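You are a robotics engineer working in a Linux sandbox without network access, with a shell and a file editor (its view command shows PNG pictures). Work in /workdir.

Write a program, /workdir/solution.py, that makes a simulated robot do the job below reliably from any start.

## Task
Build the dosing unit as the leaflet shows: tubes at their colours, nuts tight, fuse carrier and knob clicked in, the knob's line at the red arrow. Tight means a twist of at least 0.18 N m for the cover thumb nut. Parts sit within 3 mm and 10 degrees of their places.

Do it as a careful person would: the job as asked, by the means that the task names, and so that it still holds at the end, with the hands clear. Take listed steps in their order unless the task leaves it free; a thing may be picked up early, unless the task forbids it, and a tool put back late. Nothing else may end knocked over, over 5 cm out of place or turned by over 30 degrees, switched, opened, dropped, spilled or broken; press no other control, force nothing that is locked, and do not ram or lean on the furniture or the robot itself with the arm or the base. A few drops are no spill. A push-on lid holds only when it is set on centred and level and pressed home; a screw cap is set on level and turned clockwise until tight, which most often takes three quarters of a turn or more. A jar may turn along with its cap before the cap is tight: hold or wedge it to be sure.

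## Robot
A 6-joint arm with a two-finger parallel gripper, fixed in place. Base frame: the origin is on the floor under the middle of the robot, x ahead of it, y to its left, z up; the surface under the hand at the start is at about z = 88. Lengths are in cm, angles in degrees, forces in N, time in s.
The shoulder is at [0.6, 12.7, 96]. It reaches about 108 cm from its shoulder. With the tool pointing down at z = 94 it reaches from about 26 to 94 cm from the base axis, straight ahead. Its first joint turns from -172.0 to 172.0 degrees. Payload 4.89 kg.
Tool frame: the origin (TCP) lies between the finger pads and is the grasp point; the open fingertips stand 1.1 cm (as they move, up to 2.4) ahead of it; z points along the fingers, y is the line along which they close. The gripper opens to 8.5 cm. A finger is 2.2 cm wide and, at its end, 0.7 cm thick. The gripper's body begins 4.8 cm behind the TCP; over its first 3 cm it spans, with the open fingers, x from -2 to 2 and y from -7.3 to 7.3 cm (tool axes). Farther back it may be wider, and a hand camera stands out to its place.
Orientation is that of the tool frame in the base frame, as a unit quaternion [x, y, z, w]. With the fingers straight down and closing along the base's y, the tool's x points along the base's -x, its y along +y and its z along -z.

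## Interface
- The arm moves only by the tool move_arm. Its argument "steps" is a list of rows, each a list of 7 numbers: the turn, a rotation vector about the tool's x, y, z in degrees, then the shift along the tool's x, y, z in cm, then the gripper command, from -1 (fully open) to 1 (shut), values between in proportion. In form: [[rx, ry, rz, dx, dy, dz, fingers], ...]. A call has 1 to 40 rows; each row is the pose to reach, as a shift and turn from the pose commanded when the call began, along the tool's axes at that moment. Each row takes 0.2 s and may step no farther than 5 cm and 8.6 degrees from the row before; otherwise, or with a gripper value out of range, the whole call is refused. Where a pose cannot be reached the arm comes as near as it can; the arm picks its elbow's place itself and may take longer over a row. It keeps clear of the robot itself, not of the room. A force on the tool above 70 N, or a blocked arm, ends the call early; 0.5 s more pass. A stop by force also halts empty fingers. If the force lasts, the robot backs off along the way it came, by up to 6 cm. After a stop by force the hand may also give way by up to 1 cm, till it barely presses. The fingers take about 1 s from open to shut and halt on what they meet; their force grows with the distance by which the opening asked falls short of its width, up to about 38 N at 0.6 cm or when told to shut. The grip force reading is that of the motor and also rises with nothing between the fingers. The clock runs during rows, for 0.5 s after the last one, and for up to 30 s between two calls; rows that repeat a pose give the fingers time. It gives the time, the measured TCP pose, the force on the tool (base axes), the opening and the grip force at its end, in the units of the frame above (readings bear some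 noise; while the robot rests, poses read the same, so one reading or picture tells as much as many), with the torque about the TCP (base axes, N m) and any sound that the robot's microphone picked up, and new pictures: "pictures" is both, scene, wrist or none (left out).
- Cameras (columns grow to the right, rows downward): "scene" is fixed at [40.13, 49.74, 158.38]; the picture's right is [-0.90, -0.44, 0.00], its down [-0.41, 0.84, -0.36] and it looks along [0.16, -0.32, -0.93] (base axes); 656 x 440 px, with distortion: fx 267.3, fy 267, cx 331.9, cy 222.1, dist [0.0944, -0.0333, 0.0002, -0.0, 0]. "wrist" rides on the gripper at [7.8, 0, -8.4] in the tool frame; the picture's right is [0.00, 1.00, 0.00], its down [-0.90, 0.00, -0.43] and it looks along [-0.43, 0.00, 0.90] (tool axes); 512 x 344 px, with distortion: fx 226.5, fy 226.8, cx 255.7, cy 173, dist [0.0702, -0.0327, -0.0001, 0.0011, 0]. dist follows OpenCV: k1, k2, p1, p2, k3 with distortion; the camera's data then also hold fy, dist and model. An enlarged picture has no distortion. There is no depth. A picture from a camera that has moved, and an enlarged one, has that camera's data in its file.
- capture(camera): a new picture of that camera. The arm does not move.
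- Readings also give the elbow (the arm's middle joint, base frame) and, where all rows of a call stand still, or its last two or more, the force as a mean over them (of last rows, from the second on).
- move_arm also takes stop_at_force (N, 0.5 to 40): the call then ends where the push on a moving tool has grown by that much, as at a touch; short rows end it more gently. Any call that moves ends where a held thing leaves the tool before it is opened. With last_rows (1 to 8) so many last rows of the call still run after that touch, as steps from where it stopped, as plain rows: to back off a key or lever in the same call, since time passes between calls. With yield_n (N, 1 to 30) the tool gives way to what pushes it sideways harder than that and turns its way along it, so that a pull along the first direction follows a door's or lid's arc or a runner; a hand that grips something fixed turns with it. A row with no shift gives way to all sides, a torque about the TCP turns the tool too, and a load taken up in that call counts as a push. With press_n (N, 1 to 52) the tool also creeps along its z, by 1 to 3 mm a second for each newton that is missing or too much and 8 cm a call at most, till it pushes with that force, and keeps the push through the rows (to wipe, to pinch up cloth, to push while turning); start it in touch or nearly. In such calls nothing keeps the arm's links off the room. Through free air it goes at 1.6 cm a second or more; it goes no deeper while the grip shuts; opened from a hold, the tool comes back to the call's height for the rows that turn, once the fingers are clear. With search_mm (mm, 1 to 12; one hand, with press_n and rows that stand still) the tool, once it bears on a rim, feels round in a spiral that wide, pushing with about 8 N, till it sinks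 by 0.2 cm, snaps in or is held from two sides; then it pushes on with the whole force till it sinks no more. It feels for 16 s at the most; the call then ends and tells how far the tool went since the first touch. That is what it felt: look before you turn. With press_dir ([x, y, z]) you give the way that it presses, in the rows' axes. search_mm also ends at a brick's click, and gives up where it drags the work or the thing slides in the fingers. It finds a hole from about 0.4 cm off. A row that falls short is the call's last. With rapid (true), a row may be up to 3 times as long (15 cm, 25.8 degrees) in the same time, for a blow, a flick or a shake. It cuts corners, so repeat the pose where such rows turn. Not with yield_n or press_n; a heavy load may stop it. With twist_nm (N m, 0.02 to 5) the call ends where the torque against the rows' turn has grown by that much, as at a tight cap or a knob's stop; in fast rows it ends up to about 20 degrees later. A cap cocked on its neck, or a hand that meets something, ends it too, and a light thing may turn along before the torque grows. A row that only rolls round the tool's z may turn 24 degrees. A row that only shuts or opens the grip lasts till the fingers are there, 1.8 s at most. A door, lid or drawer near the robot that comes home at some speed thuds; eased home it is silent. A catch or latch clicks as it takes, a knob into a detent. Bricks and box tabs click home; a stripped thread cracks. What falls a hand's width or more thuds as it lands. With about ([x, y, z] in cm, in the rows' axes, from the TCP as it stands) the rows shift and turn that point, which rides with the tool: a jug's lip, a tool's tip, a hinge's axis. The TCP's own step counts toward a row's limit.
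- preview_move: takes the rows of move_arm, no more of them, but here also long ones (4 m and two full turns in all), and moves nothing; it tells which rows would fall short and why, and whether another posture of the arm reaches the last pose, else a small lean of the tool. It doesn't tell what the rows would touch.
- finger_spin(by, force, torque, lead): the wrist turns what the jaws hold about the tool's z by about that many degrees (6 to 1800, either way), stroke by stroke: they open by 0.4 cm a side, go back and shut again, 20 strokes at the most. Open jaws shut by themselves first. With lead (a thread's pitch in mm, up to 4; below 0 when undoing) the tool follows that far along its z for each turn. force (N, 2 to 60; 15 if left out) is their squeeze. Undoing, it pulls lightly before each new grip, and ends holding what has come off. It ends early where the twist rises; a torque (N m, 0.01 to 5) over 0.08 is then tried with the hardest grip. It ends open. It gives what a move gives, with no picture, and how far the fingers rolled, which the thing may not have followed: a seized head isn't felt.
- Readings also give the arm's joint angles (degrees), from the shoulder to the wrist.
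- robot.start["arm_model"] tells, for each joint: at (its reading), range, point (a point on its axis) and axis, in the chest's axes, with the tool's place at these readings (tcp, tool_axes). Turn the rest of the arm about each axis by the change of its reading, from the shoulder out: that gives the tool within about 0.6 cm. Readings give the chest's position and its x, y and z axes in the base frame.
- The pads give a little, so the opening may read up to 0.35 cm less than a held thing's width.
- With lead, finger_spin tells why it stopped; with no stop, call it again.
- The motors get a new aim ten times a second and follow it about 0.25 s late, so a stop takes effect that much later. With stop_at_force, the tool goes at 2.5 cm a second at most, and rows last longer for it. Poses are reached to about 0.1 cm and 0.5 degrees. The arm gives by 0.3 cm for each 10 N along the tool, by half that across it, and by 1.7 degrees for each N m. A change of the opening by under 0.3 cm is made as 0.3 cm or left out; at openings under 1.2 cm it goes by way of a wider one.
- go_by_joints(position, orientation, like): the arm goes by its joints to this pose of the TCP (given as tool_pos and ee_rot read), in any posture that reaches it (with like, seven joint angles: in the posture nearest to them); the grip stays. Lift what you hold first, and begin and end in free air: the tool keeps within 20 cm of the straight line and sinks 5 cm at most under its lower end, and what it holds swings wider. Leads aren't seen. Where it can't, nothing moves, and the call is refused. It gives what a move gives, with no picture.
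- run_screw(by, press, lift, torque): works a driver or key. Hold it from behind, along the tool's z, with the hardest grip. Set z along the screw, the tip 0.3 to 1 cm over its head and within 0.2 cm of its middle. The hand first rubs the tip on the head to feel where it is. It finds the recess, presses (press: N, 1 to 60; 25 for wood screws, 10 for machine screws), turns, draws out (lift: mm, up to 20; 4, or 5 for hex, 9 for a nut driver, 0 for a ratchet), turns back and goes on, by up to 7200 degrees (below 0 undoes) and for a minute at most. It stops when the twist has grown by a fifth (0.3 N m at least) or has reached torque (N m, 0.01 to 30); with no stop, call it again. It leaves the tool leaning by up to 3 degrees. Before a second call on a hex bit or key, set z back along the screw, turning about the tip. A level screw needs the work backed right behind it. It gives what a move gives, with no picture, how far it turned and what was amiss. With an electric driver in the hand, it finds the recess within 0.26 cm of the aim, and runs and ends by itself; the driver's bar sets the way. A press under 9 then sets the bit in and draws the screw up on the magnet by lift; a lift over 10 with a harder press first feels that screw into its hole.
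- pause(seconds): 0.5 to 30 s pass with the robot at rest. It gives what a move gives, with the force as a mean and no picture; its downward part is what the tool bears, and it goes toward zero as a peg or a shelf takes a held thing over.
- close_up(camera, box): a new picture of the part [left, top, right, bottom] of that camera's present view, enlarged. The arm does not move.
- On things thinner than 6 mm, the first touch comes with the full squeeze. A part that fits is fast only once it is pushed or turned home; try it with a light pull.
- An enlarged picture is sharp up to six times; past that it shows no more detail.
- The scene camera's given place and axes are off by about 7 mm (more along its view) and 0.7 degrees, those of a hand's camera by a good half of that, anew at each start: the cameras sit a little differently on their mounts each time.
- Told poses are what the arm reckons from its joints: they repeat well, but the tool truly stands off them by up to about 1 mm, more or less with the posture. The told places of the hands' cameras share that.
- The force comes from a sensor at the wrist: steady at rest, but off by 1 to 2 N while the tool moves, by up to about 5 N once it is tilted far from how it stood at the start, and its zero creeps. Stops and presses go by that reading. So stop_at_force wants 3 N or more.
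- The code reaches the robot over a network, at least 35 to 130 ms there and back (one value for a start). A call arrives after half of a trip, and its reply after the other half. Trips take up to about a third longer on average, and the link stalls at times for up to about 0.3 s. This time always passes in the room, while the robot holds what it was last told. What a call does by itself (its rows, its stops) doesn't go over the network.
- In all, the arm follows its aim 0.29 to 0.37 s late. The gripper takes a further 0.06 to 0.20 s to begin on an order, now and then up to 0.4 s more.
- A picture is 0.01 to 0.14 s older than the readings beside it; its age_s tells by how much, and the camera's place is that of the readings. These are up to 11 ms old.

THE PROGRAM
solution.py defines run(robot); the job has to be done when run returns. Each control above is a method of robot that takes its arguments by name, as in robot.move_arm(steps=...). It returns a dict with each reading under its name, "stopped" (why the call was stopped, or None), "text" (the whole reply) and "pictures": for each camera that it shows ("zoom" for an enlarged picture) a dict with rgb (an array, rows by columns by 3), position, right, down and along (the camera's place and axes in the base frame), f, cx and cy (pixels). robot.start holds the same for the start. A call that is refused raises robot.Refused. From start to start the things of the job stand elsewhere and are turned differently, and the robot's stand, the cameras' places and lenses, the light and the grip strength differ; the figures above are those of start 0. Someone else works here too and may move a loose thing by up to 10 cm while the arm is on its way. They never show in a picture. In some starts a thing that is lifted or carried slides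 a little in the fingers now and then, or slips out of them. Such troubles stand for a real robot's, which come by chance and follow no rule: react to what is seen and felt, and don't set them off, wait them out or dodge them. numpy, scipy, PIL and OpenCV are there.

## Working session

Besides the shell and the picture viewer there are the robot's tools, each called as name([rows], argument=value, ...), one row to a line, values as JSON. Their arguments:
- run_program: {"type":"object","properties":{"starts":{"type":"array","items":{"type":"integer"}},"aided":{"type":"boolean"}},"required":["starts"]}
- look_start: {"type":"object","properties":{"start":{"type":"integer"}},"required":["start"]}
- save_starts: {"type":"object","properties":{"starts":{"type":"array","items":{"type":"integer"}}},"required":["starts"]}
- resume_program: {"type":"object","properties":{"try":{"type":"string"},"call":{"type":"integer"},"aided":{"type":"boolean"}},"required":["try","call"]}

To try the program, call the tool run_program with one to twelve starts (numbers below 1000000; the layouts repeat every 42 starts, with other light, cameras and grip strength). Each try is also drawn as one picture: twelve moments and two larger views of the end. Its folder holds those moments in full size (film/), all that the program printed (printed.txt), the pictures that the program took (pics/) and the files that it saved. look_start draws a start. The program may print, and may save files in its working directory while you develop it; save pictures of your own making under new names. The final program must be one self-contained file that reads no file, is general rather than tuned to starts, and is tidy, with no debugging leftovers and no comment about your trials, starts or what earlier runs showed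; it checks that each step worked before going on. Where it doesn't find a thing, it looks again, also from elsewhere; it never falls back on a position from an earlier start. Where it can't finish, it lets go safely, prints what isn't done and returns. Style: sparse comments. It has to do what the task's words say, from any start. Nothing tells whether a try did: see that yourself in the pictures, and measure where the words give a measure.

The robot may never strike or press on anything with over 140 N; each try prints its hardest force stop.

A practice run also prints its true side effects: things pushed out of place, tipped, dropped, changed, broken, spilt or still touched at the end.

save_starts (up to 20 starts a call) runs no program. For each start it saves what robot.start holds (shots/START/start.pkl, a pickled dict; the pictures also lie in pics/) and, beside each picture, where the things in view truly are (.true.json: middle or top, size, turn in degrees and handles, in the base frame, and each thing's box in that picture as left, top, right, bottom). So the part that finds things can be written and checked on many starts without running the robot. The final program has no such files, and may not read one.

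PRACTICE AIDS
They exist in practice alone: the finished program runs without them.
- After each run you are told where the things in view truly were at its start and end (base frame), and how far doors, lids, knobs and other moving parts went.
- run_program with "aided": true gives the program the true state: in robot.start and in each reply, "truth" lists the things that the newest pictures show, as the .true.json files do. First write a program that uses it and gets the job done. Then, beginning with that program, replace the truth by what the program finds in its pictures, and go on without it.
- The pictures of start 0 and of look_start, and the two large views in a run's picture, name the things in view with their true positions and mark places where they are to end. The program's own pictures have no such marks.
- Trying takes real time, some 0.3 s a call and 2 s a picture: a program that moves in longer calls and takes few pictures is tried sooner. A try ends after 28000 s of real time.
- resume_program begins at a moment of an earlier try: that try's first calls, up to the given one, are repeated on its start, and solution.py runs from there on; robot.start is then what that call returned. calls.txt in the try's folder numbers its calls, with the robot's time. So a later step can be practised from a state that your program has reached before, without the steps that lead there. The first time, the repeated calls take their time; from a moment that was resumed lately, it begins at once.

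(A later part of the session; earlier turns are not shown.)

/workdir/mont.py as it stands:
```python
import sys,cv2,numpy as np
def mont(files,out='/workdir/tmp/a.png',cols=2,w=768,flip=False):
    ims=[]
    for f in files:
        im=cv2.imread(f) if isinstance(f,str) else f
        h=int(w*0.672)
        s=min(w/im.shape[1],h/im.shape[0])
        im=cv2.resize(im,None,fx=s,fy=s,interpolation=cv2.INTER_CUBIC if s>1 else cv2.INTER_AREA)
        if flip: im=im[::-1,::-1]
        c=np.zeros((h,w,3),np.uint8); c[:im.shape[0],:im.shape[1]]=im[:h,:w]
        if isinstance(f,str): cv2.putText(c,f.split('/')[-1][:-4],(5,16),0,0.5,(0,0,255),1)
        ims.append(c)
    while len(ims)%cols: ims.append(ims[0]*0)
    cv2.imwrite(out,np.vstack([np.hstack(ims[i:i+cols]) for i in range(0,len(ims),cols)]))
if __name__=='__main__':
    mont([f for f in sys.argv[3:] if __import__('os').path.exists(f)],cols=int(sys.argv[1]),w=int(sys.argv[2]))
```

run_program(starts=[421,424,428,431,435,438,442,445,449,452,456,459])

```text
start 421: the program ran to its end; ended at 1025 s after 526 calls; force stops 0; side effects: none; picture: runs/032_start421/film.png
truly, at the start (base frame, cm): pump rotor middle [41.4, 76.7, 90.2], turned 25.0 degrees; pump roller middle [17.5, 66.7, 90.0], turned -45.0 degrees; pump roller middle [38.0, 74.4, 90.0], turned 16.0 degrees; detergent tube cartridge middle [26.1, 91.3, 90.0], turned -135.0 degrees; pump cover middle [57.6, 19.1, 89.7], turned 12.0 degrees; pump rotor middle [47.4, 70.7, 90.2], turned 55.0 degrees; pump roller middle [25.4, 79.4, 90.0], turned 48.0 degrees; pump roller middle [31.1, 80.5, 90.0], turned 144.0 degrees; softener tube cartridge middle [10.5, 75.7, 90.0], turned -135.0 degrees; pump cover middle [68.7, 29.2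, 90.0], turned 149.0 degrees; pump rotor middle [60.6, 59.0, 90.2], turned 31.0 degrees; pump roller middle [45.3, 66.4, 90.0], turned -131.0 degrees; pump roller middle [35.9, 78.4, 90.0], turned 102.0 degrees; bleach tube cartridge middle [18.3, 83.5, 90.0], turned -135.0 degrees; pump cover middle [75.5, 46.6, 90.0], turned -18.0 degrees; cover thumb nut middle [58.9, 43.6, 89.9], turned -45.0 degrees
truly, at the end (base frame, cm): pump rotor middle [31.6, 65.2, 95.1], turned -45.0 degrees; pump roller middle [32.9, 66.5, 95.3], turned -63.0 degrees; pump roller middle [47.0, 47.3, 95.3], turned 28.0 degrees; detergent tube cartridge middle [30.5, 64.2, 95.6], turned -45.0 degrees; pump cover middle [48.8, 49.0, 97.4], turned -45.0 degrees; pump rotor middle [39.9, 56.9, 95.1], turned 135.0 degrees; pump roller middle [49.6, 49.8, 95.3], turned 20.0 degrees; pump roller middle [30.3, 63.9, 95.3], turned 145.0 degrees; softener tube cartridge middle [38.8, 55.8, 95.6], turned -45.0 degrees; pump cover middle [32.1, 65.8, 97.4], turned -45.0 degrees; pump rotor middle [48.3, 48.6, 95.1], turned -45.0 degrees; pump roller middle [38.7, 55.6, 95.3], turned -116.0 degrees; pump roller middle [41.2, 58.1, 95.3], turned 85.0 degrees; bleach tube cartridge middle [47.2, 47.5, 95.6], turned -45.0 degrees; pump cover middle [40.5, 57.4, 97.4], turned -45.0 degrees; cover thumb nut middle [34.8, 68.5, 97.6], turned -36.0 degrees
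fuse: it is no longer there
The dosing unit is built.

start 424: the program ran to its end; ended at 992 s after 539 calls; force stops 0; side effects: none; picture: runs/032_start424/film.png
truly, at the start (base frame, cm): pump rotor middle [83.4, 19.0, 90.2], turned -48.0 degrees; pump roller middle [53.8, 21.1, 88.8], turned 44.0 degrees; pump roller middle [77.8, 14.1, 90.0], turned -113.0 degrees; detergent tube cartridge middle [83.0, 36.1, 90.0], turned -180.0 degrees; pump cover middle [54.1, -37.3, 89.6], turned 179.0 degrees; pump rotor middle [82.2, 2.7, 90.2], turned -108.0 degrees; pump roller middle [83.7, 24.2, 90.0], turned -109.0 degrees; pump roller middle [69.3, 23.9, 90.0], turned -77.0 degrees; softener tube cartridge middle [49.6, 35.6, 88.8], turned 109.0 degrees; pump cover middle [72.0, -30.8, 90.0], turned 0.0 degrees; pump rotor middle [82.4, -12.7, 90.2], turned 38.0 degrees; pump roller middle [64.8, 22.3, 90.0], turned 157.0 degrees; pump roller middle [76.9, 6.3, 90.0], turned 116.0 degrees; bleach tube cartridge middle [72.0, 36.1, 90.0], turned -180.0 degrees; pump cover middle [88.6, -32.3, 89.8], turned -176.0 degrees; cover thumb nut middle [73.7, -21.6, 89.9], turned 39.0 degrees
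truly, at the end (base frame, cm): pump rotor middle [68.5, 2.0, 95.1], turned -90.0 degrees; pump roller middle [66.7, 13.8, 95.3], turned 42.0 degrees; pump roller middle [66.8, -9.8, 95.3], turned -129.0 degrees; detergent tube cartridge middle [66.9, 13.8, 95.6], turned -90.0 degrees; pump cover middle [69.2, 13.8, 97.4], turned -90.0 degrees; pump rotor middle [68.5, 13.8, 95.1], turned -90.0 degrees; pump roller middle [70.2, 13.8, 95.3], turned -109.0 degrees; pump roller middle [70.3, 2.0, 95.3], turned -108.0 degrees; softener tube cartridge middle [67.0, 2.0, 95.6], turned -90.0 degrees; pump cover middle [69.2, 2.0, 97.4], turned -90.0 degrees; pump rotor middle [68.5, -9.8, 95.1], turned 90.0 degrees; pump roller middle [66.6, 2.0, 95.3], turned -113.0 degrees; pump roller middle [70.3, -9.8, 95.3], turned -79.0 degrees; bleach tube cartridge middle [67.0, -9.8, 95.6], turned -90.0 degrees; pump cover middle [69.1, -9.8, 97.4], turned -90.0 degrees; cover thumb nut middle [73.1, 2.0, 97.6], turned 39.0 degrees
The dosing unit is built.

start 428: the program ran to its end; ended at 1150 s after 613 calls; force stops 0; side effects: none; picture: runs/032_start428/film.png
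truly, at the start (base frame, cm): pump rotor middle [51.9, 74.4, 90.2], turned -58.0 degrees; pump roller middle [39.8, 42.9, 88.8], turned -102.0 degrees; pump roller middle [61.4, 61.0, 90.0], turned 18.0 degrees; detergent tube cartridge middle [40.2, 84.2, 90.0], turned -135.0 degrees; pump cover middle [63.1, 17.0, 89.5], turned -155.0 degrees; pump rotor middle [59.6, 66.4, 90.2], turned 138.0 degrees; pump roller middle [49.2, 69.3, 90.0], turned -8.0 degrees; pump roller middle [53.0, 63.5, 90.0], turned -30.0 degrees; softener tube cartridge middle [21.5, 58.5, 88.8], turned 37.0 degrees; pump cover middle [83.9, 24.1, 90.0], turned -50.0 degrees; pump rotor middle [69.6, 48.2, 90.2], turned -42.0 degrees; pump roller middle [45.3, 78.1, 90.0], turned 9.0 degrees; pump roller middle [44.9, 70.5, 90.0], turned -55.0 degrees; bleach tube cartridge middle [32.5, 76.4, 90.0], turned -135.0 degrees; pump cover middle [91.8, 39.8, 89.9], turned 59.0 degrees; cover thumb nut middle [73.0, 36.6, 89.9], turned -45.0 degrees
truly, at the end (base frame, cm): pump rotor middle [54.1, 49.8, 95.1], turned -45.0 degrees; pump roller middle [44.5, 56.9, 95.3], turned -101.0 degrees; pump roller middle [55.4, 51.2, 95.3], turned 21.0 degrees; detergent tube cartridge middle [44.6, 57.1, 95.6], turned -45.0 degrees; pump cover middle [54.6, 50.3, 97.4], turned -45.0 degrees; pump rotor middle [45.7, 58.2, 95.1], turned 135.0 degrees; pump roller middle [47.0, 59.4, 95.3], turned -8.0 degrees; pump roller middle [61.2, 40.2, 95.3], turned 141.0 degrees; softener tube cartridge middle [53.0, 48.8, 95.6], turned -45.0 degrees; pump cover middle [46.2, 58.7, 97.4], turned -45.0 degrees; pump rotor middle [62.5, 41.5, 95.1], turned -46.0 degrees; pump roller middle [63.7, 42.8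, 95.3], turned 7.0 degrees; pump roller middle [52.8, 48.6, 95.3], turned -71.0 degrees; bleach tube cartridge middle [61.3, 40.4, 95.6], turned -45.0 degrees; pump cover middle [62.9, 42.0, 97.4], turned -45.0 degrees; cover thumb nut middle [65.7, 44.7, 97.6], turned -51.0 degrees
roller: it did not go on
nut: it did not go on
The dosing unit is built.

start 431: the program ran to its end; ended at 1000 s after 535 calls; force stops 0; side effects: none; picture: runs/032_start431/film.png
truly, at the start (base frame, cm): pump rotor middle [51.1, 69.4, 90.2], turned 53.0 degrees; pump roller middle [26.2, 58.9, 88.8], turned -162.0 degrees; pump roller middle [31.6, 66.7, 90.0], turned -45.0 degrees; detergent tube cartridge middle [36.7, 87.7, 90.0], turned -135.0 degrees; pump cover middle [69.0, 15.4, 89.7], turned -131.0 degrees; pump rotor middle [59.7, 64.5, 90.2], turned 143.0 degrees; pump roller middle [45.7, 75.1, 90.0], turned 160.0 degrees; pump roller middle [43.3, 79.2, 90.0], turned 149.0 degrees; softener tube cartridge middle [12.8, 68.2, 89.3], turned -141.0 degrees; pump cover middle [76.2, 32.7, 90.0], turned 45.0 degrees; pump rotor middle [71.7, 51.3, 90.2], turned -30.0 degrees; pump roller middle [45.2, 70.6, 90.0], turned -132.0 degrees; pump roller middle [54.5, 61.9, 90.0], turned -21.0 degrees; bleach tube cartridge middle [28.9, 80.0, 90.0], turned -135.0 degrees; pump cover middle [86.4, 36.9, 90.0], turned 46.0 degrees; cover thumb nut middle [69.5, 40.1, 89.9], turned -45.0 degrees
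truly, at the end (base frame, cm): pump rotor middle [50.6, 53.4, 95.1], turned 135.0 degrees; pump roller middle [60.1, 46.2, 95.3], turned -159.0 degrees; pump roller middle [51.8, 54.6, 95.3], turned -68.0 degrees; detergent tube cartridge middle [41.1, 60.6, 95.6], turned -45.0 degrees; pump cover middle [51.0, 53.9, 97.4], turned -45.0 degrees; pump rotor middle [58.9, 45.0, 95.1], turned 135.0 degrees; pump roller middle [40.9, 60.4, 95.3], turned 158.0 degrees; pump roller middle [49.3, 52.1, 95.3], turned 147.0 degrees; softener tube cartridge middle [49.5, 52.2, 95.6], turned -45.0 degrees; pump cover middle [42.7, 62.2, 97.4], turned -45.0 degrees; pump rotor middle [42.2, 61.7, 95.1], turned -45.0 degrees; pump roller middle [57.6, 43.7, 95.3], turned -135.0 degrees; pump roller middle [43.4, 62.9, 95.3], turned -9.0 degrees; bleach tube cartridge middle [57.8, 43.9, 95.6], turned -45.0 degrees; pump cover middle [59.4, 45.6, 97.4], turned -45.0 degrees; cover thumb nut middle [53.8, 56.6, 97.6], turned -34.0 degrees
roller: it is no longer there
The dosing unit is built.

start 435: the program ran to its end; ended at 1002 s after 525 calls; force stops 0; side effects: none; picture: runs/032_start435/film.png
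truly, at the start (base frame, cm): pump rotor middle [53.0, 57.5, 90.2], turned 149.0 degrees; pump roller middle [35.1, 49.0, 90.0], turned -45.0 degrees; pump roller middle [38.7, 52.5, 90.0], turned -45.0 degrees; detergent tube cartridge middle [43.8, 73.6, 90.0], turned -135.0 degrees; pump cover middle [74.2, 8.2, 90.0], turned -44.0 degrees; pump rotor middle [43.3, 57.8, 90.2], turned 84.0 degrees; pump roller middle [59.3, 59.1, 90.0], turned 39.0 degrees; pump roller middle [48.6, 62.2, 90.0], turned -37.0 degrees; softener tube cartridge middle [25.6, 42.8, 88.8], turned 150.0 degrees; pump cover middle [83.3, 18.5, 90.0], turned 45.0 degrees; pump rotor middle [77.6, 32.4, 90.2], turned 13.0 degrees; pump roller middle [59.5, 54.5, 90.0], turned -129.0 degrees; pump roller middle [56.1, 61.4, 90.0], turned 158.0 degrees; bleach tube cartridge middle [36.0, 65.8, 90.0], turned -135.0 degrees; pump cover middle [90.6, 25.8, 90.0], turned 45.0 degrees; cover thumb nut middle [76.6, 26.0, 89.9], turned -45.0 degrees
truly, at the end (base frame, cm): pump rotor middle [49.3, 47.6, 95.1], turned 135.0 degrees; pump roller middle [50.6, 48.9, 95.3], turned -46.0 degrees; pump roller middle [58.9, 40.5, 95.3], turned -67.0 degrees; detergent tube cartridge middle [48.2, 46.5, 95.6], turned -45.0 degrees; pump cover middle [66.5, 31.4, 97.4], turned -45.0 degrees; pump rotor middle [57.6, 39.2, 95.1], turned 135.0 degrees; pump roller middle [67.2, 32.2, 95.3], turned 67.0 degrees; pump roller middle [48.0, 46.3, 95.3], turned -51.0 degrees; softener tube cartridge middle [56.6, 38.1, 95.6], turned -45.0 degrees; pump cover middle [49.8, 48.1, 97.4], turned -45.0 degrees; pump rotor middle [66.0, 30.9, 95.1], turned -45.0 degrees; pump roller middle [56.4, 38.0,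 95.3], turned -143.0 degrees; pump roller middle [64.7, 29.6, 95.3], turned 145.0 degrees; bleach tube cartridge middle [64.9, 29.8, 95.6], turned -45.0 degrees; pump cover middle [58.1, 39.8, 97.4], turned -45.0 degrees; cover thumb nut middle [52.5, 50.8, 97.6], turned -35.0 degrees
The dosing unit is built.

start 438: the program ran to its end; ended at 1334 s after 750 calls; force stops 0; side effects: none; picture: runs/032_start438/film.png
truly, at the start (base frame, cm): pump rotor middle [56.4, -54.4, 90.2], turned 11.0 degrees; pump roller middle [47.7, -28.6, 88.8], turned 51.0 degrees; pump roller middle [65.1, -40.4, 90.0], turned -59.0 degrees; detergent tube cartridge middle [77.1, -40.2, 90.0], turned 135.0 degrees; pump cover middle [7.6, -71.4, 89.9], turned 129.0 degrees; pump rotor middle [60.8, -59.7, 90.2], turned 83.0 degrees; pump roller middle [59.6, -38.7, 90.0], turned -135.0 degrees; pump roller middle [59.7, -49.2, 90.0], turned 130.0 degrees; softener tube cartridge middle [61.6, -24.7, 90.0], turned 135.0 degrees; pump cover middle [22.1, -79.8, 90.0], turned -45.0 degrees; pump rotor middle [47.6, -62.9, 90.2], turned -63.0 degrees; pump roller middle [62.6, -46.6, 90.0], turned 117.0 degrees; pump roller middle [65.8, -51.8, 90.0], turned -18.0 degrees; bleach tube cartridge middle [69.4, -32.5, 90.0], turned 135.0 degrees; pump cover middle [29.3, -87.0, 90.0], turned -45.0 degrees; cover thumb nut middle [29.5, -73.0, 89.9], turned -135.0 degrees
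truly, at the end (base frame, cm): pump rotor middle [42.8, -54.1, 95.1], turned 45.0 degrees; pump roller middle [33.2, -61.2, 95.3], turned -155.0 degrees; pump roller middle [44.0, -55.3, 95.3], turned -78.0 degrees; detergent tube cartridge middle [50.0, -44.7, 95.6], turned -135.0 degrees; pump cover middle [43.3, -54.6, 97.4], turned -135.0 degrees; pump rotor middle [51.1, -45.8, 95.1], turned 45.0 degrees; pump roller middle [49.9, -44.5, 95.3], turned -133.0 degrees; pump roller middle [35.7, -63.7, 95.3], turned -52.0 degrees; softener tube cartridge middle [41.6, -53.0, 95.6], turned -135.0 degrees; pump cover middle [51.6, -46.2, 97.4], turned -135.0 degrees; pump rotor middle [34.4, -62.5, 95.1], turned -136.0 degrees; pump roller middle [41.5, -52.8, 95.3], turned 90.0 degrees; pump roller middle [52.4, -47.0, 95.3], turned -22.0 degrees; bleach tube cartridge middle [33.4, -61.3, 95.6], turned -135.0 degrees; pump cover middle [35.0, -62.9, 97.4], turned -135.0 degrees; cover thumb nut middle [46.0, -57.3, 97.6], turned -129.0 degrees
rotor: it is no longer there
roller: there was no room to take it
The dosing unit is built.

start 442: the program ran to its end; ended at 1077 s after 572 calls; force stops 0; side effects: none; picture: runs/032_start442/film.png
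truly, at the start (base frame, cm): pump rotor middle [80.8, 13.1, 90.2], turned 40.0 degrees; pump roller middle [57.5, 24.0, 90.0], turned -168.0 degrees; pump roller middle [64.5, 24.8, 90.0], turned -90.0 degrees; detergent tube cartridge middle [83.0, 36.1, 90.0], turned -180.0 degrees; pump cover middle [59.8, -35.9, 90.0], turned -82.0 degrees; pump rotor middle [78.3, 6.9, 90.2], turned 35.0 degrees; pump roller middle [78.3, 2.1, 90.0], turned 79.0 degrees; pump roller middle [73.3, 28.0, 90.0], turned 141.0 degrees; softener tube cartridge middle [61.0, 36.1, 90.0], turned -180.0 degrees; pump cover middle [73.5, -35.9, 90.0], turned -146.0 degrees; pump rotor middle [79.1, -6.0, 90.2], turned -11.0 degrees; pump roller middle [81.5, 23.2, 90.0], turned -76.0 degrees; pump roller middle [83.8, 44.8, 88.8], turned 162.0 degrees; bleach tube cartridge middle [72.0, 36.1, 90.0], turned -180.0 degrees; pump cover middle [87.5, -35.7, 90.1], turned 22.0 degrees; cover thumb nut middle [72.5, -20.8, 89.9], turned -90.0 degrees
truly, at the end (base frame, cm): pump rotor middle [68.5, 13.8, 95.1], turned 89.0 degrees; pump roller middle [66.7, 2.1, 95.3], turned -167.0 degrees; pump roller middle [70.2, 2.0, 95.3], turned -92.0 degrees; detergent tube cartridge middle [67.0, 13.8, 95.6], turned -90.0 degrees; pump cover middle [69.2, 13.8, 97.4], turned -90.0 degrees; pump rotor middle [68.5, -9.8, 95.1], turned 91.0 degrees; pump roller middle [66.7, -9.8, 95.3], turned 40.0 degrees; pump roller middle [70.2, 13.8, 95.3], turned 125.0 degrees; softener tube cartridge middle [66.9, 2.0, 95.6], turned -90.0 degrees; pump cover middle [69.2, 2.0, 97.4], turned -90.0 degrees; pump rotor middle [68.4, 2.0, 95.1], turned -90.0 degrees; pump roller middle [66.7, 13.9,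 95.3], turned -76.0 degrees; pump roller middle [70.3, -9.7, 95.3], turned -171.0 degrees; bleach tube cartridge middle [67.0, -9.7, 95.6], turned -90.0 degrees; pump cover middle [69.2, -9.8, 97.4], turned -90.0 degrees; cover thumb nut middle [73.0, 2.0, 97.6], turned -77.0 degrees
rotor: it is no longer there
The dosing unit is built.

start 445: the program ran to its end; ended at 1048 s after 534 calls; force stops 0; side effects: none; picture: runs/032_start445/film.png
truly, at the start (base frame, cm): pump rotor middle [40.5, -62.6, 90.2], turned 155.0 degrees; pump roller middle [14.7, -48.5, 88.8], turned 48.0 degrees; pump roller middle [45.3, -67.5, 90.0], turned -41.0 degrees; detergent tube cartridge middle [66.5, -43.8, 90.0], turned 135.0 degrees; pump cover middle [4.2, -76.0, 90.0], turned -45.0 degrees; pump rotor middle [50.1, -61.6, 90.2], turned 133.0 degrees; pump roller middle [47.3, -55.8, 90.0], turned 139.0 degrees; pump roller middle [52.8, -54.9, 90.0], turned 22.0 degrees; softener tube cartridge middle [39.3, -26.1, 88.8], turned -139.0 degrees; pump cover middle [11.5, -83.3, 90.0], turned -45.0 degrees; pump rotor middle [33.5, -69.9, 90.2], turned 133.0 degrees; pump roller middle [58.0, -52.0, 90.0], turned -106.0 degrees; pump roller middle [46.8, -43.3, 90.0], turned -113.0 degrees; bleach tube cartridge middle [58.8, -36.0, 90.0], turned 135.0 degrees; pump cover middle [18.4, -92.8, 90.0], turned -41.0 degrees; cover thumb nut middle [18.9, -76.6, 89.9], turned -135.0 degrees
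truly, at the end (base frame, cm): pump rotor middle [23.8, -66.0, 95.1], turned 45.0 degrees; pump roller middle [33.4, -58.9, 95.3], turned 66.0 degrees; pump roller middle [25.1, -67.2, 95.3], turned -98.0 degrees; detergent tube cartridge middle [39.4, -48.2, 95.6], turned -135.0 degrees; pump cover middle [32.6, -58.1, 97.4], turned -135.0 degrees; pump rotor middle [40.5, -49.3, 95.1], turned 45.0 degrees; pump roller middle [41.7, -50.5, 95.3], turned 134.0 degrees; pump roller middle [39.2, -48.0, 95.3], turned 15.0 degrees; softener tube cartridge middle [31.1, -56.5, 95.6], turned -135.0 degrees; pump cover middle [41.0, -49.8, 97.4], turned -135.0 degrees; pump rotor middle [32.1, -57.6, 95.1], turned 45.0 degrees; pump roller middle [30.9, -56.4, 95.3], turned -125.0 degrees; bleach tube cartridge middle [22.7, -64.8, 95.6], turned -135.0 degrees; pump cover middle [24.3, -66.5, 97.4], turned -135.0 degrees; cover thumb nut middle [35.4, -60.8, 97.6], turned -123.0 degrees; cover thumb nut middle [43.7, -52.5, 97.6], turned -122.0 degrees
The dosing unit is built.

start 449: the program ran to its end; ended at 1212 s after 657 calls; force stops 0; side effects: none; picture: runs/032_start449/film.png
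truly, at the start (base frame, cm): pump rotor middle [83.6, 2.4, 90.2], turned -37.0 degrees; pump roller middle [56.7, 13.1, 90.0], turned 45.0 degrees; pump roller middle [77.9, 18.0, 90.0], turned -89.0 degrees; detergent tube cartridge middle [83.0, 26.1, 90.0], turned -180.0 degrees; pump cover middle [53.1, -34.4, 89.6], turned -73.0 degrees; pump rotor middle [83.7, 10.3, 90.2], turned -83.0 degrees; pump roller middle [85.3, 16.0, 90.0], turned -68.0 degrees; pump roller middle [82.6, -5.9, 90.0], turned 157.0 degrees; softener tube cartridge middle [61.0, 26.1, 90.0], turned -180.0 degrees; pump cover middle [72.0, -40.8, 90.0], turned 0.0 degrees; pump rotor middle [85.2, -20.4, 90.2], turned 100.0 degrees; pump roller middle [77.2, -8.7, 90.0], turned -112.0 degrees; pump roller middle [77.5, 2.5, 90.0], turned -127.0 degrees; bleach tube cartridge middle [72.0, 26.1, 90.0], turned -180.0 degrees; pump cover middle [83.7, -43.8, 90.0], turned 99.0 degrees; cover thumb nut middle [72.5, -30.8, 89.9], turned -90.0 degrees
truly, at the end (base frame, cm): pump rotor middle [68.5, -19.8, 95.1], turned -91.0 degrees; pump roller middle [66.6, -19.8, 95.3], turned -153.0 degrees; pump roller middle [66.7, 3.8, 95.3], turned -105.0 degrees; detergent tube cartridge middle [67.0, 3.9, 95.6], turned -90.0 degrees; pump cover middle [69.1, -8.0, 97.4], turned -89.0 degrees; pump rotor middle [68.5, 3.8, 95.1], turned -90.0 degrees; pump roller middle [70.3, 3.8, 95.3], turned -82.0 degrees; pump roller middle [70.3, -7.9, 95.3], turned 170.0 degrees; softener tube cartridge middle [66.9, -7.9, 95.6], turned -90.0 degrees; pump cover middle [69.2, 3.9, 97.4], turned -91.0 degrees; pump rotor middle [68.5, -8.0, 95.1], turned 90.0 degrees; pump roller middle [70.2,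 -19.8, 95.3], turned -114.0 degrees; pump roller middle [66.8, -8.0, 95.3], turned -127.0 degrees; bleach tube cartridge middle [67.0, -19.8, 95.6], turned -90.0 degrees; pump cover middle [69.2, -19.8, 97.4], turned -90.0 degrees; cover thumb nut middle [73.0, 3.8, 97.6], turned -83.0 degrees
roller: it left the fingers
fuse: it left the fingers
fuse: it left the fingers
fuse: it left the fingers
fuse: it left the fingers
The dosing unit is built.

start 452: the program ran to its end; ended at 1176 s after 581 calls; force stops 0; side effects: none; picture: runs/032_start452/film.png
truly, at the start (base frame, cm): pump rotor middle [49.5, 62.5, 90.2], turned -127.0 degrees; pump roller middle [38.7, 52.5, 90.0], turned -45.0 degrees; pump roller middle [44.2, 57.2, 90.0], turned -149.0 degrees; detergent tube cartridge middle [47.3, 77.1, 90.0], turned -135.0 degrees; pump cover middle [65.5, 12.3, 88.8], turned 35.0 degrees; pump rotor middle [66.0, 51.1, 90.2], turned 43.0 degrees; pump roller middle [60.7, 65.3, 90.0], turned 42.0 degrees; pump roller middle [53.1, 71.5, 90.0], turned 49.0 degrees; softener tube cartridge middle [31.8, 61.6, 90.0], turned -135.0 degrees; pump cover middle [86.8, 22.1, 90.0], turned 45.0 degrees; pump rotor middle [71.6, 46.7, 90.2], turned 25.0 degrees; pump roller middle [55.4, 64.8, 90.0], turned -159.0 degrees; pump roller middle [57.6, 59.6, 90.0], turned -50.0 degrees; bleach tube cartridge middle [39.5, 69.4, 90.0], turned -135.0 degrees; pump cover middle [98.7, 30.3, 90.0], turned 42.0 degrees; cover thumb nut middle [80.5, 30.4, 89.9], turned 106.0 degrees
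truly, at the end (base frame, cm): pump rotor middle [52.8, 51.2, 95.1], turned -45.0 degrees; pump roller middle [59.9, 41.5, 95.3], turned -65.0 degrees; pump roller middle [70.7, 35.7, 95.3], turned 178.0 degrees; detergent tube cartridge middle [51.7, 50.1, 95.6], turned -45.0 degrees; pump cover middle [61.7, 43.3, 97.4], turned -45.0 degrees; pump rotor middle [69.5, 34.4, 95.1], turned -45.0 degrees; pump roller middle [54.1, 52.4, 95.3], turned 42.0 degrees; pump roller middle [68.2, 33.2, 95.3], turned 50.0 degrees; softener tube cartridge middle [60.0, 41.7, 95.6], turned -45.0 degrees; pump cover middle [53.3, 51.6, 97.4], turned -45.0 degrees; pump rotor middle [61.2, 42.7, 95.1], turned -45.0 degrees; pump roller middle [62.4, 44.0, 95.3], turned -177.0 degrees; pump roller middle [51.6, 49.9, 95.3], turned -37.0 degrees; bleach tube cartridge middle [68.4, 33.3, 95.6], turned -45.0 degrees; pump cover middle [70.1, 35.0, 97.4], turned -45.0 degrees; cover thumb nut middle [64.4, 46.0, 97.6], turned 106.0 degrees
roller: the fingers did not close on it
The dosing unit is built.

start 456: the program ran to its end; ended at 1125 s after 616 calls; force stops 0; side effects: none; picture: runs/032_start456/film.png
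truly, at the start (base frame, cm): pump rotor middle [57.5, 60.6, 90.2], turned -9.0 degrees; pump roller middle [47.8, 30.8, 88.8], turned 172.0 degrees; pump roller middle [56.8, 68.8, 90.0], turned 58.0 degrees; detergent tube cartridge middle [43.8, 80.7, 90.0], turned -135.0 degrees; pump cover middle [71.5, 12.8, 89.7], turned -153.0 degrees; pump rotor middle [64.8, 62.6, 90.2], turned 54.0 degrees; pump roller middle [39.2, 59.9, 90.0], turned -115.0 degrees; pump roller middle [46.0, 70.7, 90.0], turned -90.0 degrees; softener tube cartridge middle [27.7, 52.0, 88.8], turned -75.0 degrees; pump cover middle [83.3, 25.6, 90.0], turned 45.0 degrees; pump rotor middle [70.8, 56.4, 90.2], turned -44.0 degrees; pump roller middle [61.0, 56.3, 90.0], turned 130.0 degrees; pump roller middle [41.9, 67.5, 90.0], turned 154.0 degrees; bleach tube cartridge middle [36.0, 72.9, 90.0], turned -135.0 degrees; pump cover middle [95.0, 37.7, 89.9], turned -39.0 degrees; cover thumb nut middle [76.4, 29.8, 89.9], turned -39.0 degrees
truly, at the end (base frame, cm): pump rotor middle [49.3, 54.7, 95.1], turned -45.0 degrees; pump roller middle [56.4, 45.1, 95.3], turned -173.0 degrees; pump roller middle [48.1, 53.4, 95.3], turned 57.0 degrees; detergent tube cartridge middle [48.2, 53.5, 95.6], turned -45.0 degrees; pump cover middle [58.1, 46.8, 97.4], turned -45.0 degrees; pump rotor middle [57.6, 46.3, 95.1], turned 135.0 degrees; pump roller middle [58.8, 47.6, 95.3], turned -114.0 degrees; pump roller middle [67.2, 39.2, 95.3], turned -89.0 degrees; softener tube cartridge middle [56.5, 45.2, 95.6], turned -45.0 degrees; pump cover middle [49.8, 55.2, 97.4], turned -45.0 degrees; pump rotor middle [65.9, 38.0, 95.1], turned -45.0 degrees; pump roller middle [50.5, 55.9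, 95.3], turned 132.0 degrees; bleach tube cartridge middle [64.9, 36.9, 95.6], turned -45.0 degrees; pump cover middle [66.5, 38.5, 97.4], turned -45.0 degrees; cover thumb nut middle [60.8, 49.5, 97.6], turned -32.0 degrees; cover thumb nut middle [52.5, 57.9, 97.6], turned -34.0 degrees
rotor: it is no longer there
yellow tube: it left the fingers
fuse: it left the fingers
The dosing unit is built.

start 459: the program ran to its end; ended at 997 s after 529 calls; force stops 0; side effects: none; picture: runs/032_start459/film.png
truly, at the start (base frame, cm): pump rotor middle [89.8, 13.7, 90.2], turned 79.0 degrees; pump roller middle [70.5, 13.0, 90.0], turned -143.0 degrees; pump roller middle [95.3, 15.5, 90.0], turned 83.0 degrees; detergent tube cartridge middle [93.0, 26.1, 90.0], turned 180.0 degrees; pump cover middle [64.0, -38.3, 89.7], turned 40.0 degrees; pump rotor middle [88.6, 8.2, 90.2], turned 142.0 degrees; pump roller middle [82.7, 16.6, 90.0], turned 147.0 degrees; softener tube cartridge middle [61.9, 19.4, 89.3], turned 9.0 degrees; pump cover middle [78.1, -43.1, 90.0], turned 114.0 degrees; pump rotor middle [87.9, -24.9, 90.2], turned -174.0 degrees; pump roller middle [91.4, -0.6, 90.0], turned -127.0 degrees; pump roller middle [87.0, 18.4, 90.0], turned -171.0 degrees; bleach tube cartridge middle [82.0, 26.1, 90.0], turned 180.0 degrees; pump cover middle [92.3, -40.8, 90.0], turned 0.0 degrees; cover thumb nut middle [82.5, -30.8, 89.9], turned -90.0 degrees; cover thumb nut middle [88.3, -30.8, 89.9], turned -90.0 degrees
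truly, at the end (base frame, cm): pump rotor middle [78.5, 3.8, 95.1], turned 89.0 degrees; pump roller middle [76.7, -8.0, 95.3], turned 155.0 degrees; detergent tube cartridge middle [76.9, 3.8, 95.6], turned -90.0 degrees; pump cover middle [79.2, -8.0, 97.4], turned -90.0 degrees; pump rotor middle [78.5, -8.0, 95.1], turned 91.0 degrees; pump roller middle [80.3, 3.8, 95.3], turned 146.0 degrees; pump roller middle [80.3, -19.8, 95.3], turned -173.0 degrees; softener tube cartridge middle [76.9, -8.0, 95.6], turned -90.0 degrees; pump cover middle [79.2, 3.7, 97.4], turned -90.0 degrees; pump rotor middle [78.5, -19.8, 95.1], turned 92.0 degrees; pump roller middle [76.7, 3.8, 95.3], turned -127.0 degrees; pump roller middle [80.2, -8.0, 95.3], turned 172.0 degrees; bleach tube cartridge middle [76.9, -19.8, 95.6], turned -90.0 degrees; pump cover middle [79.1, -19.8, 97.4], turned -90.0 degrees; cover thumb nut middle [83.0, -8.0, 97.6], turned -80.0 degrees; cover thumb nut middle [83.0, 3.8, 97.6], turned -82.0 degrees
The dosing unit is built.
```

```bash
cd /workdir; cp solution.py tmp/sol_032.py; cat tmp/endpics.py; python3 tmp/endpics.py 032; ls runs/032_start449 runs/032_start449/pics | head -20; ls runs/032_start449/pics | wc -l
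```

```text
import cv2,glob,sys,json,numpy as np
rows=[]
for d in sorted(glob.glob(f'runs/{sys.argv[1]}_*')):
    P=sorted(glob.glob(d+'/pics/*_zoom.png')); fuse=P[-1]; knob=None
    for p in P[-2:-25:-1]:
        im=cv2.imread(p); h=cv2.cvtColor(im,cv2.COLOR_BGR2HSV); H,W=h.shape[:2]; c=h[H//2-50:H//2+50,W//2-50:W//2+50]
        if ((abs(c[...,0].astype(int)-92)<8)&(c[...,1]>110)).mean()>.5: knob=p; break
    t=[cv2.resize(cv2.imread(p)[:,70:-70],(300,278)) for p in (knob,fuse)]
    cv2.putText(t[0],d[-3:],(5,22),0,.8,(255,0,255),2); rows.append(np.hstack(t))
while len(rows)%3: rows.append(rows[0]*0)
cv2.imwrite('tmp/a.png',np.vstack([np.hstack(rows[i:i+3]) for i in range(0,len(rows),3)]))
runs/032_start449:
calls.txt
film
film.png
pics
printed.txt
solution.py

runs/032_start449/pics:
000_scene.json
000_scene.png
000_wrist.json
000_wrist.png
001_wrist.json
001_wrist.png
002_zoom.json
002_zoom.png
003_zoom.json
003_zoom.png
005_zoom.json
296[ WARN:0@0.379] global loadsave.cpp:275 findDecoder imread_(''): can't open/read file: check file path/integrity
Traceback (most recent call last):
  File "/workdir/tmp/endpics.py", line 8, in <module>
    t=[cv2.resize(cv2.imread(p)[:,70:-70],(300,278)) for p in (knob,fuse)]
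                  ~~~~~~~~~~~~~^^^^^^^^^^
TypeError: 'NoneType' object is not subscriptable
```

View /workdir/tmp/a.png

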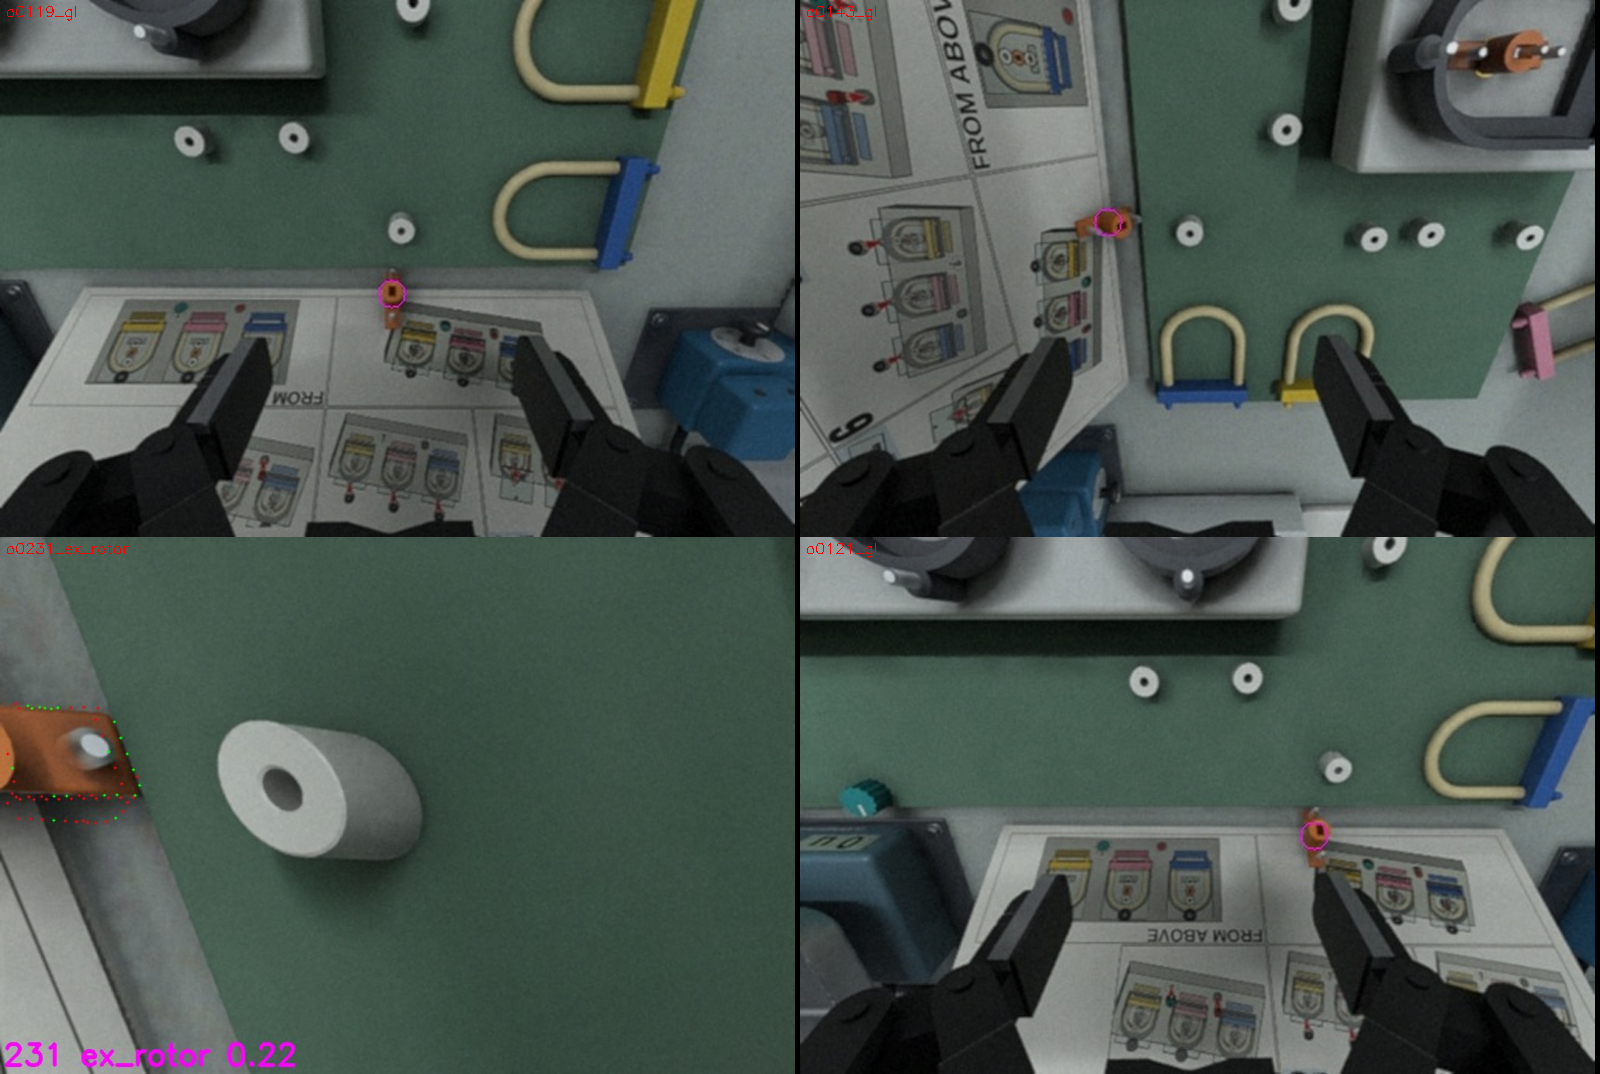

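```bash
cd /workdir && sed -i 's/P\[-2:-25:-1\]/P[-2:-60:-1]/' tmp/endpics.py && python3 tmp/endpics.py 032 && cp tmp/a.png tmp/b.png && python3 mont.py 6 300 $(ls runs/032_start449/pics/*_zoom.png | tail -30)
```

```text
(no output)
```

View /workdir/tmp/b.png

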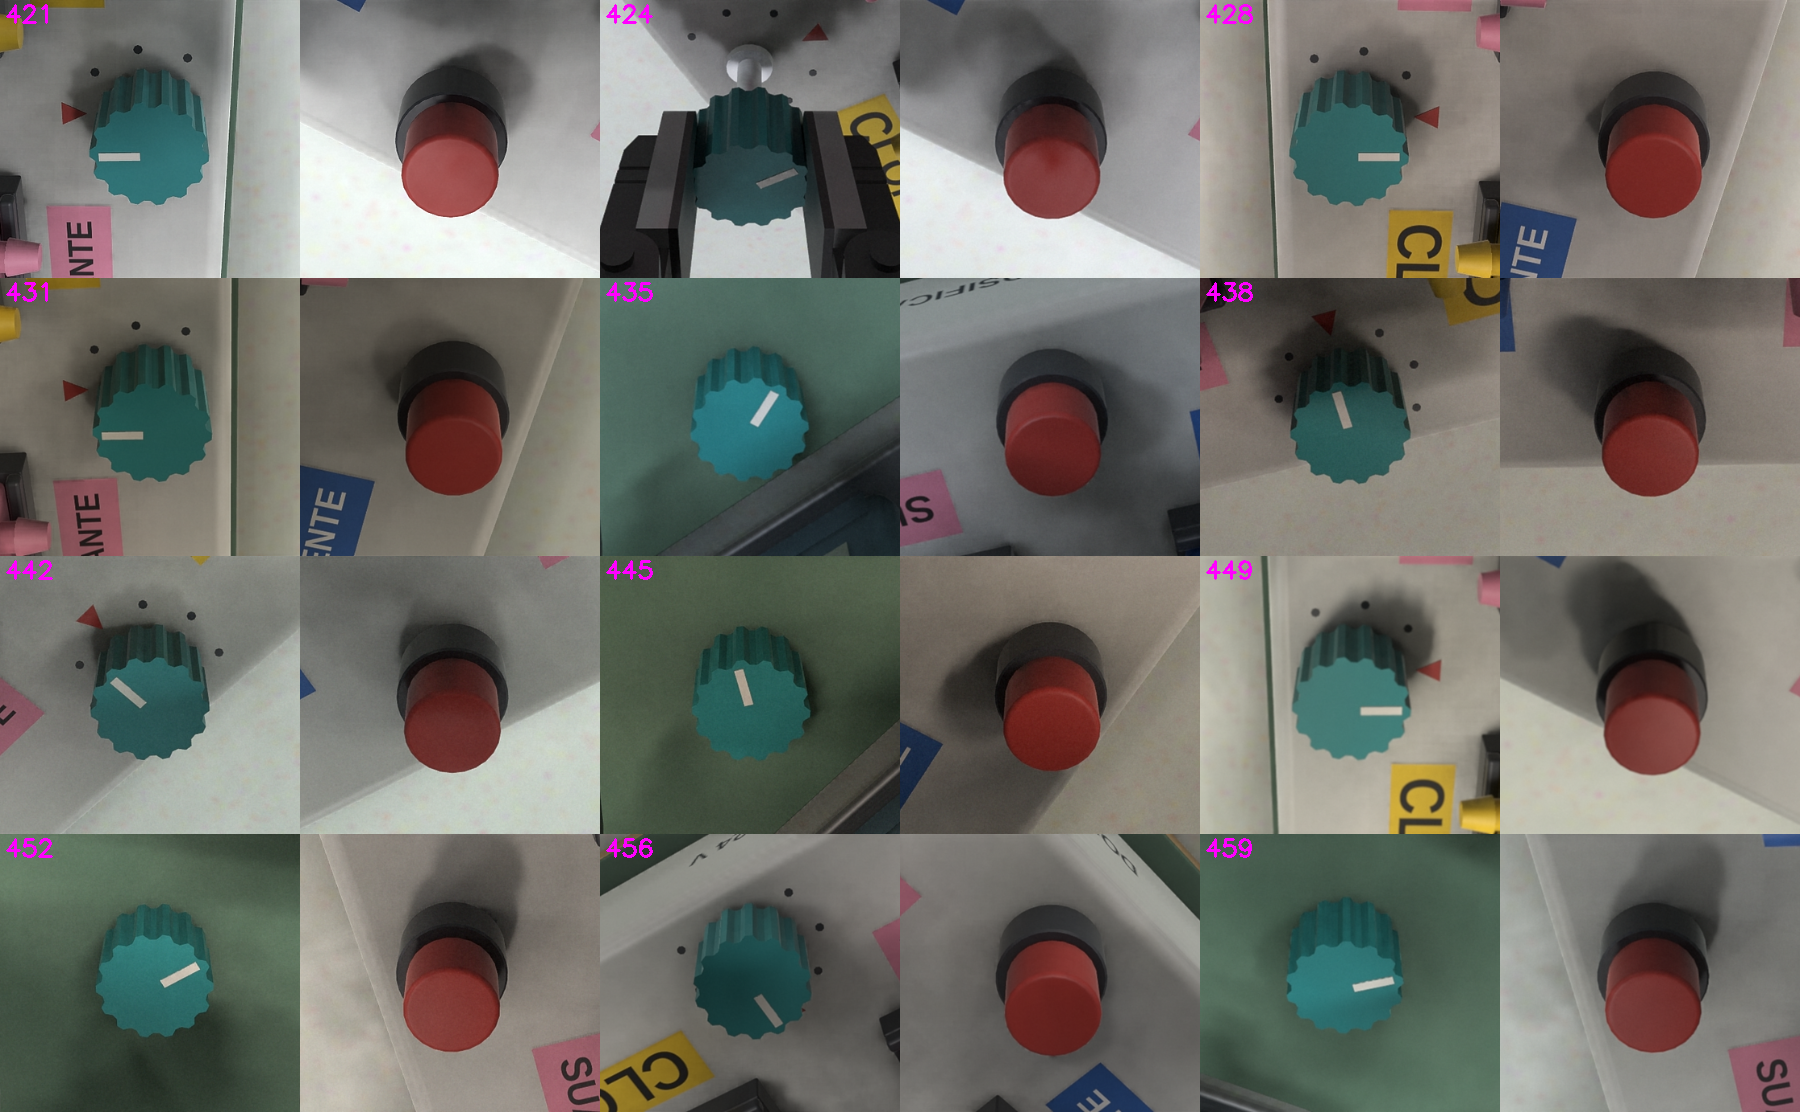

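View /workdir/tmp/a.png

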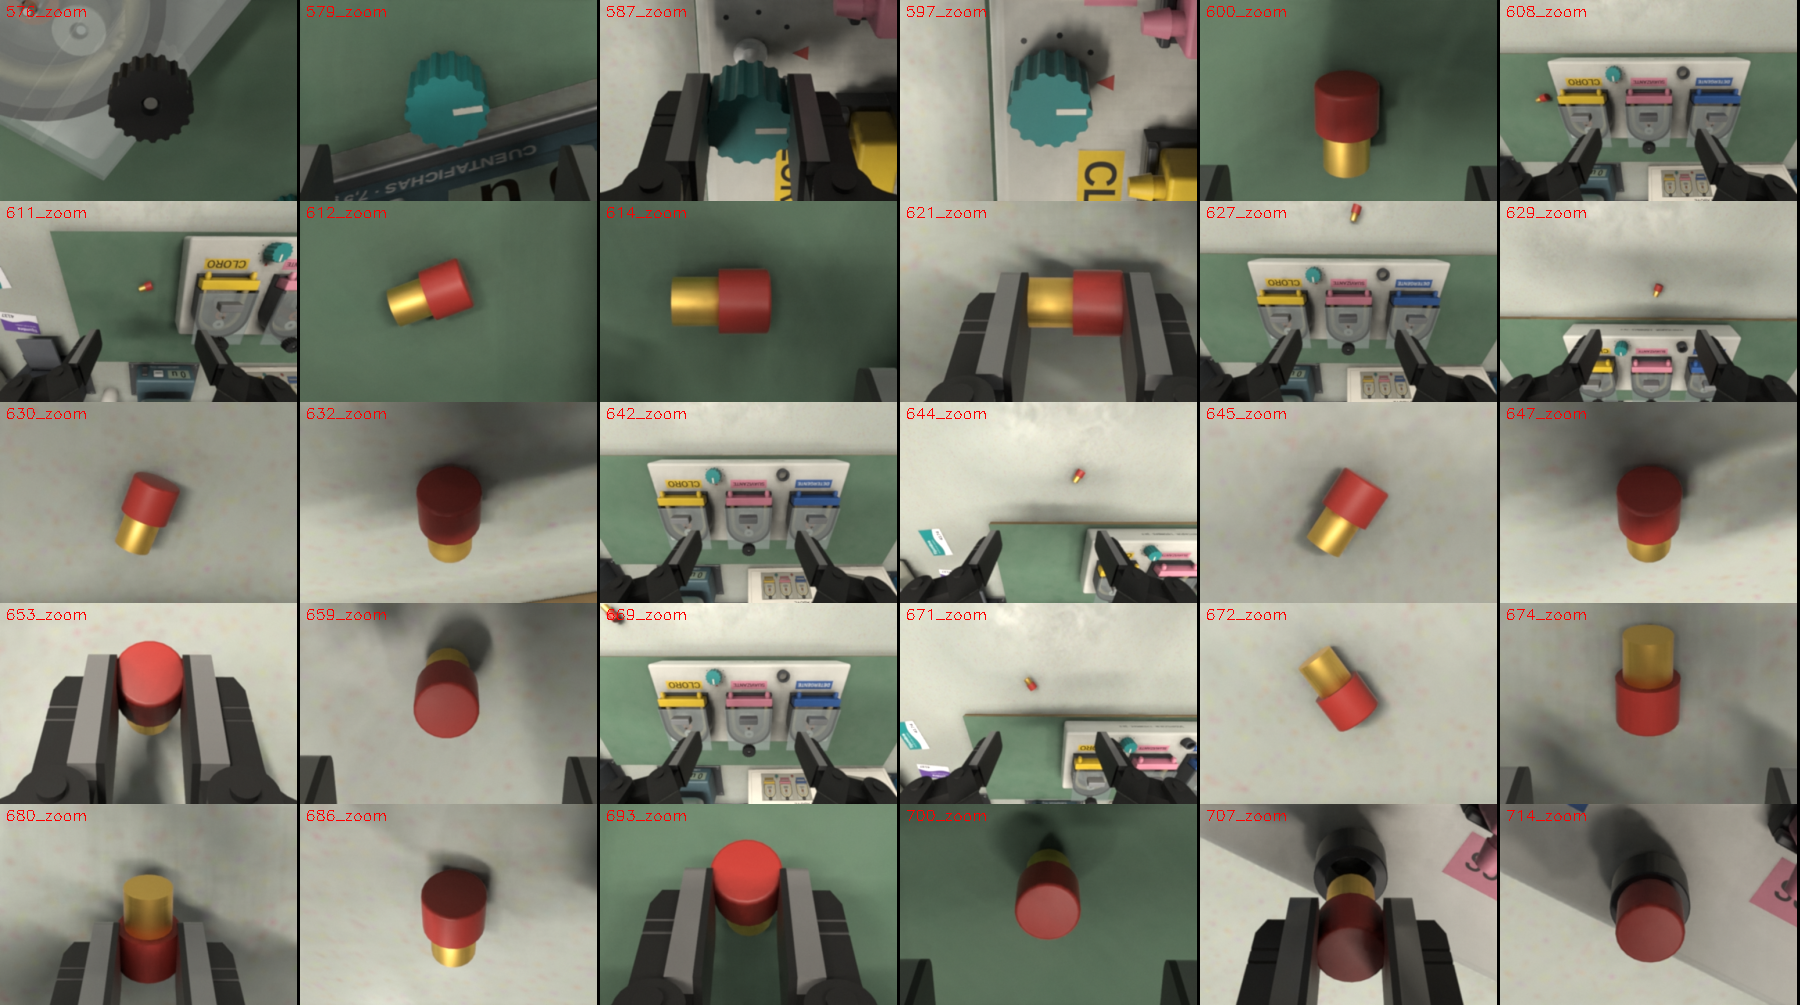

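```bash
cd /workdir && sed -i 's/(abs(c\[...,0\].astype(int)-92)<8)&(c\[...,1\]>110)).mean()>.5/(abs(c[...,0].astype(int)-91)<9)\&(c[...,1]>75)).mean()>.6 and (h[:40,:,1]<60).mean()>.3/' tmp/endpics.py && python3 tmp/endpics.py 032 && cp tmp/a.png tmp/b.png; ls runs/032_start449/film; python3 -c "
import cv2;print(cv2.imread('runs/032_start449/film.png').shape)"
```

```text
00_0s.png
01_44s.png
02_88s.png
03_131s.png
04_181s.png
05_289s.png
06_400s.png
07_618s.png
08_723s.png
09_850s.png
10_1055s.png
11_1212s.png
(1000, 1280, 3)
```

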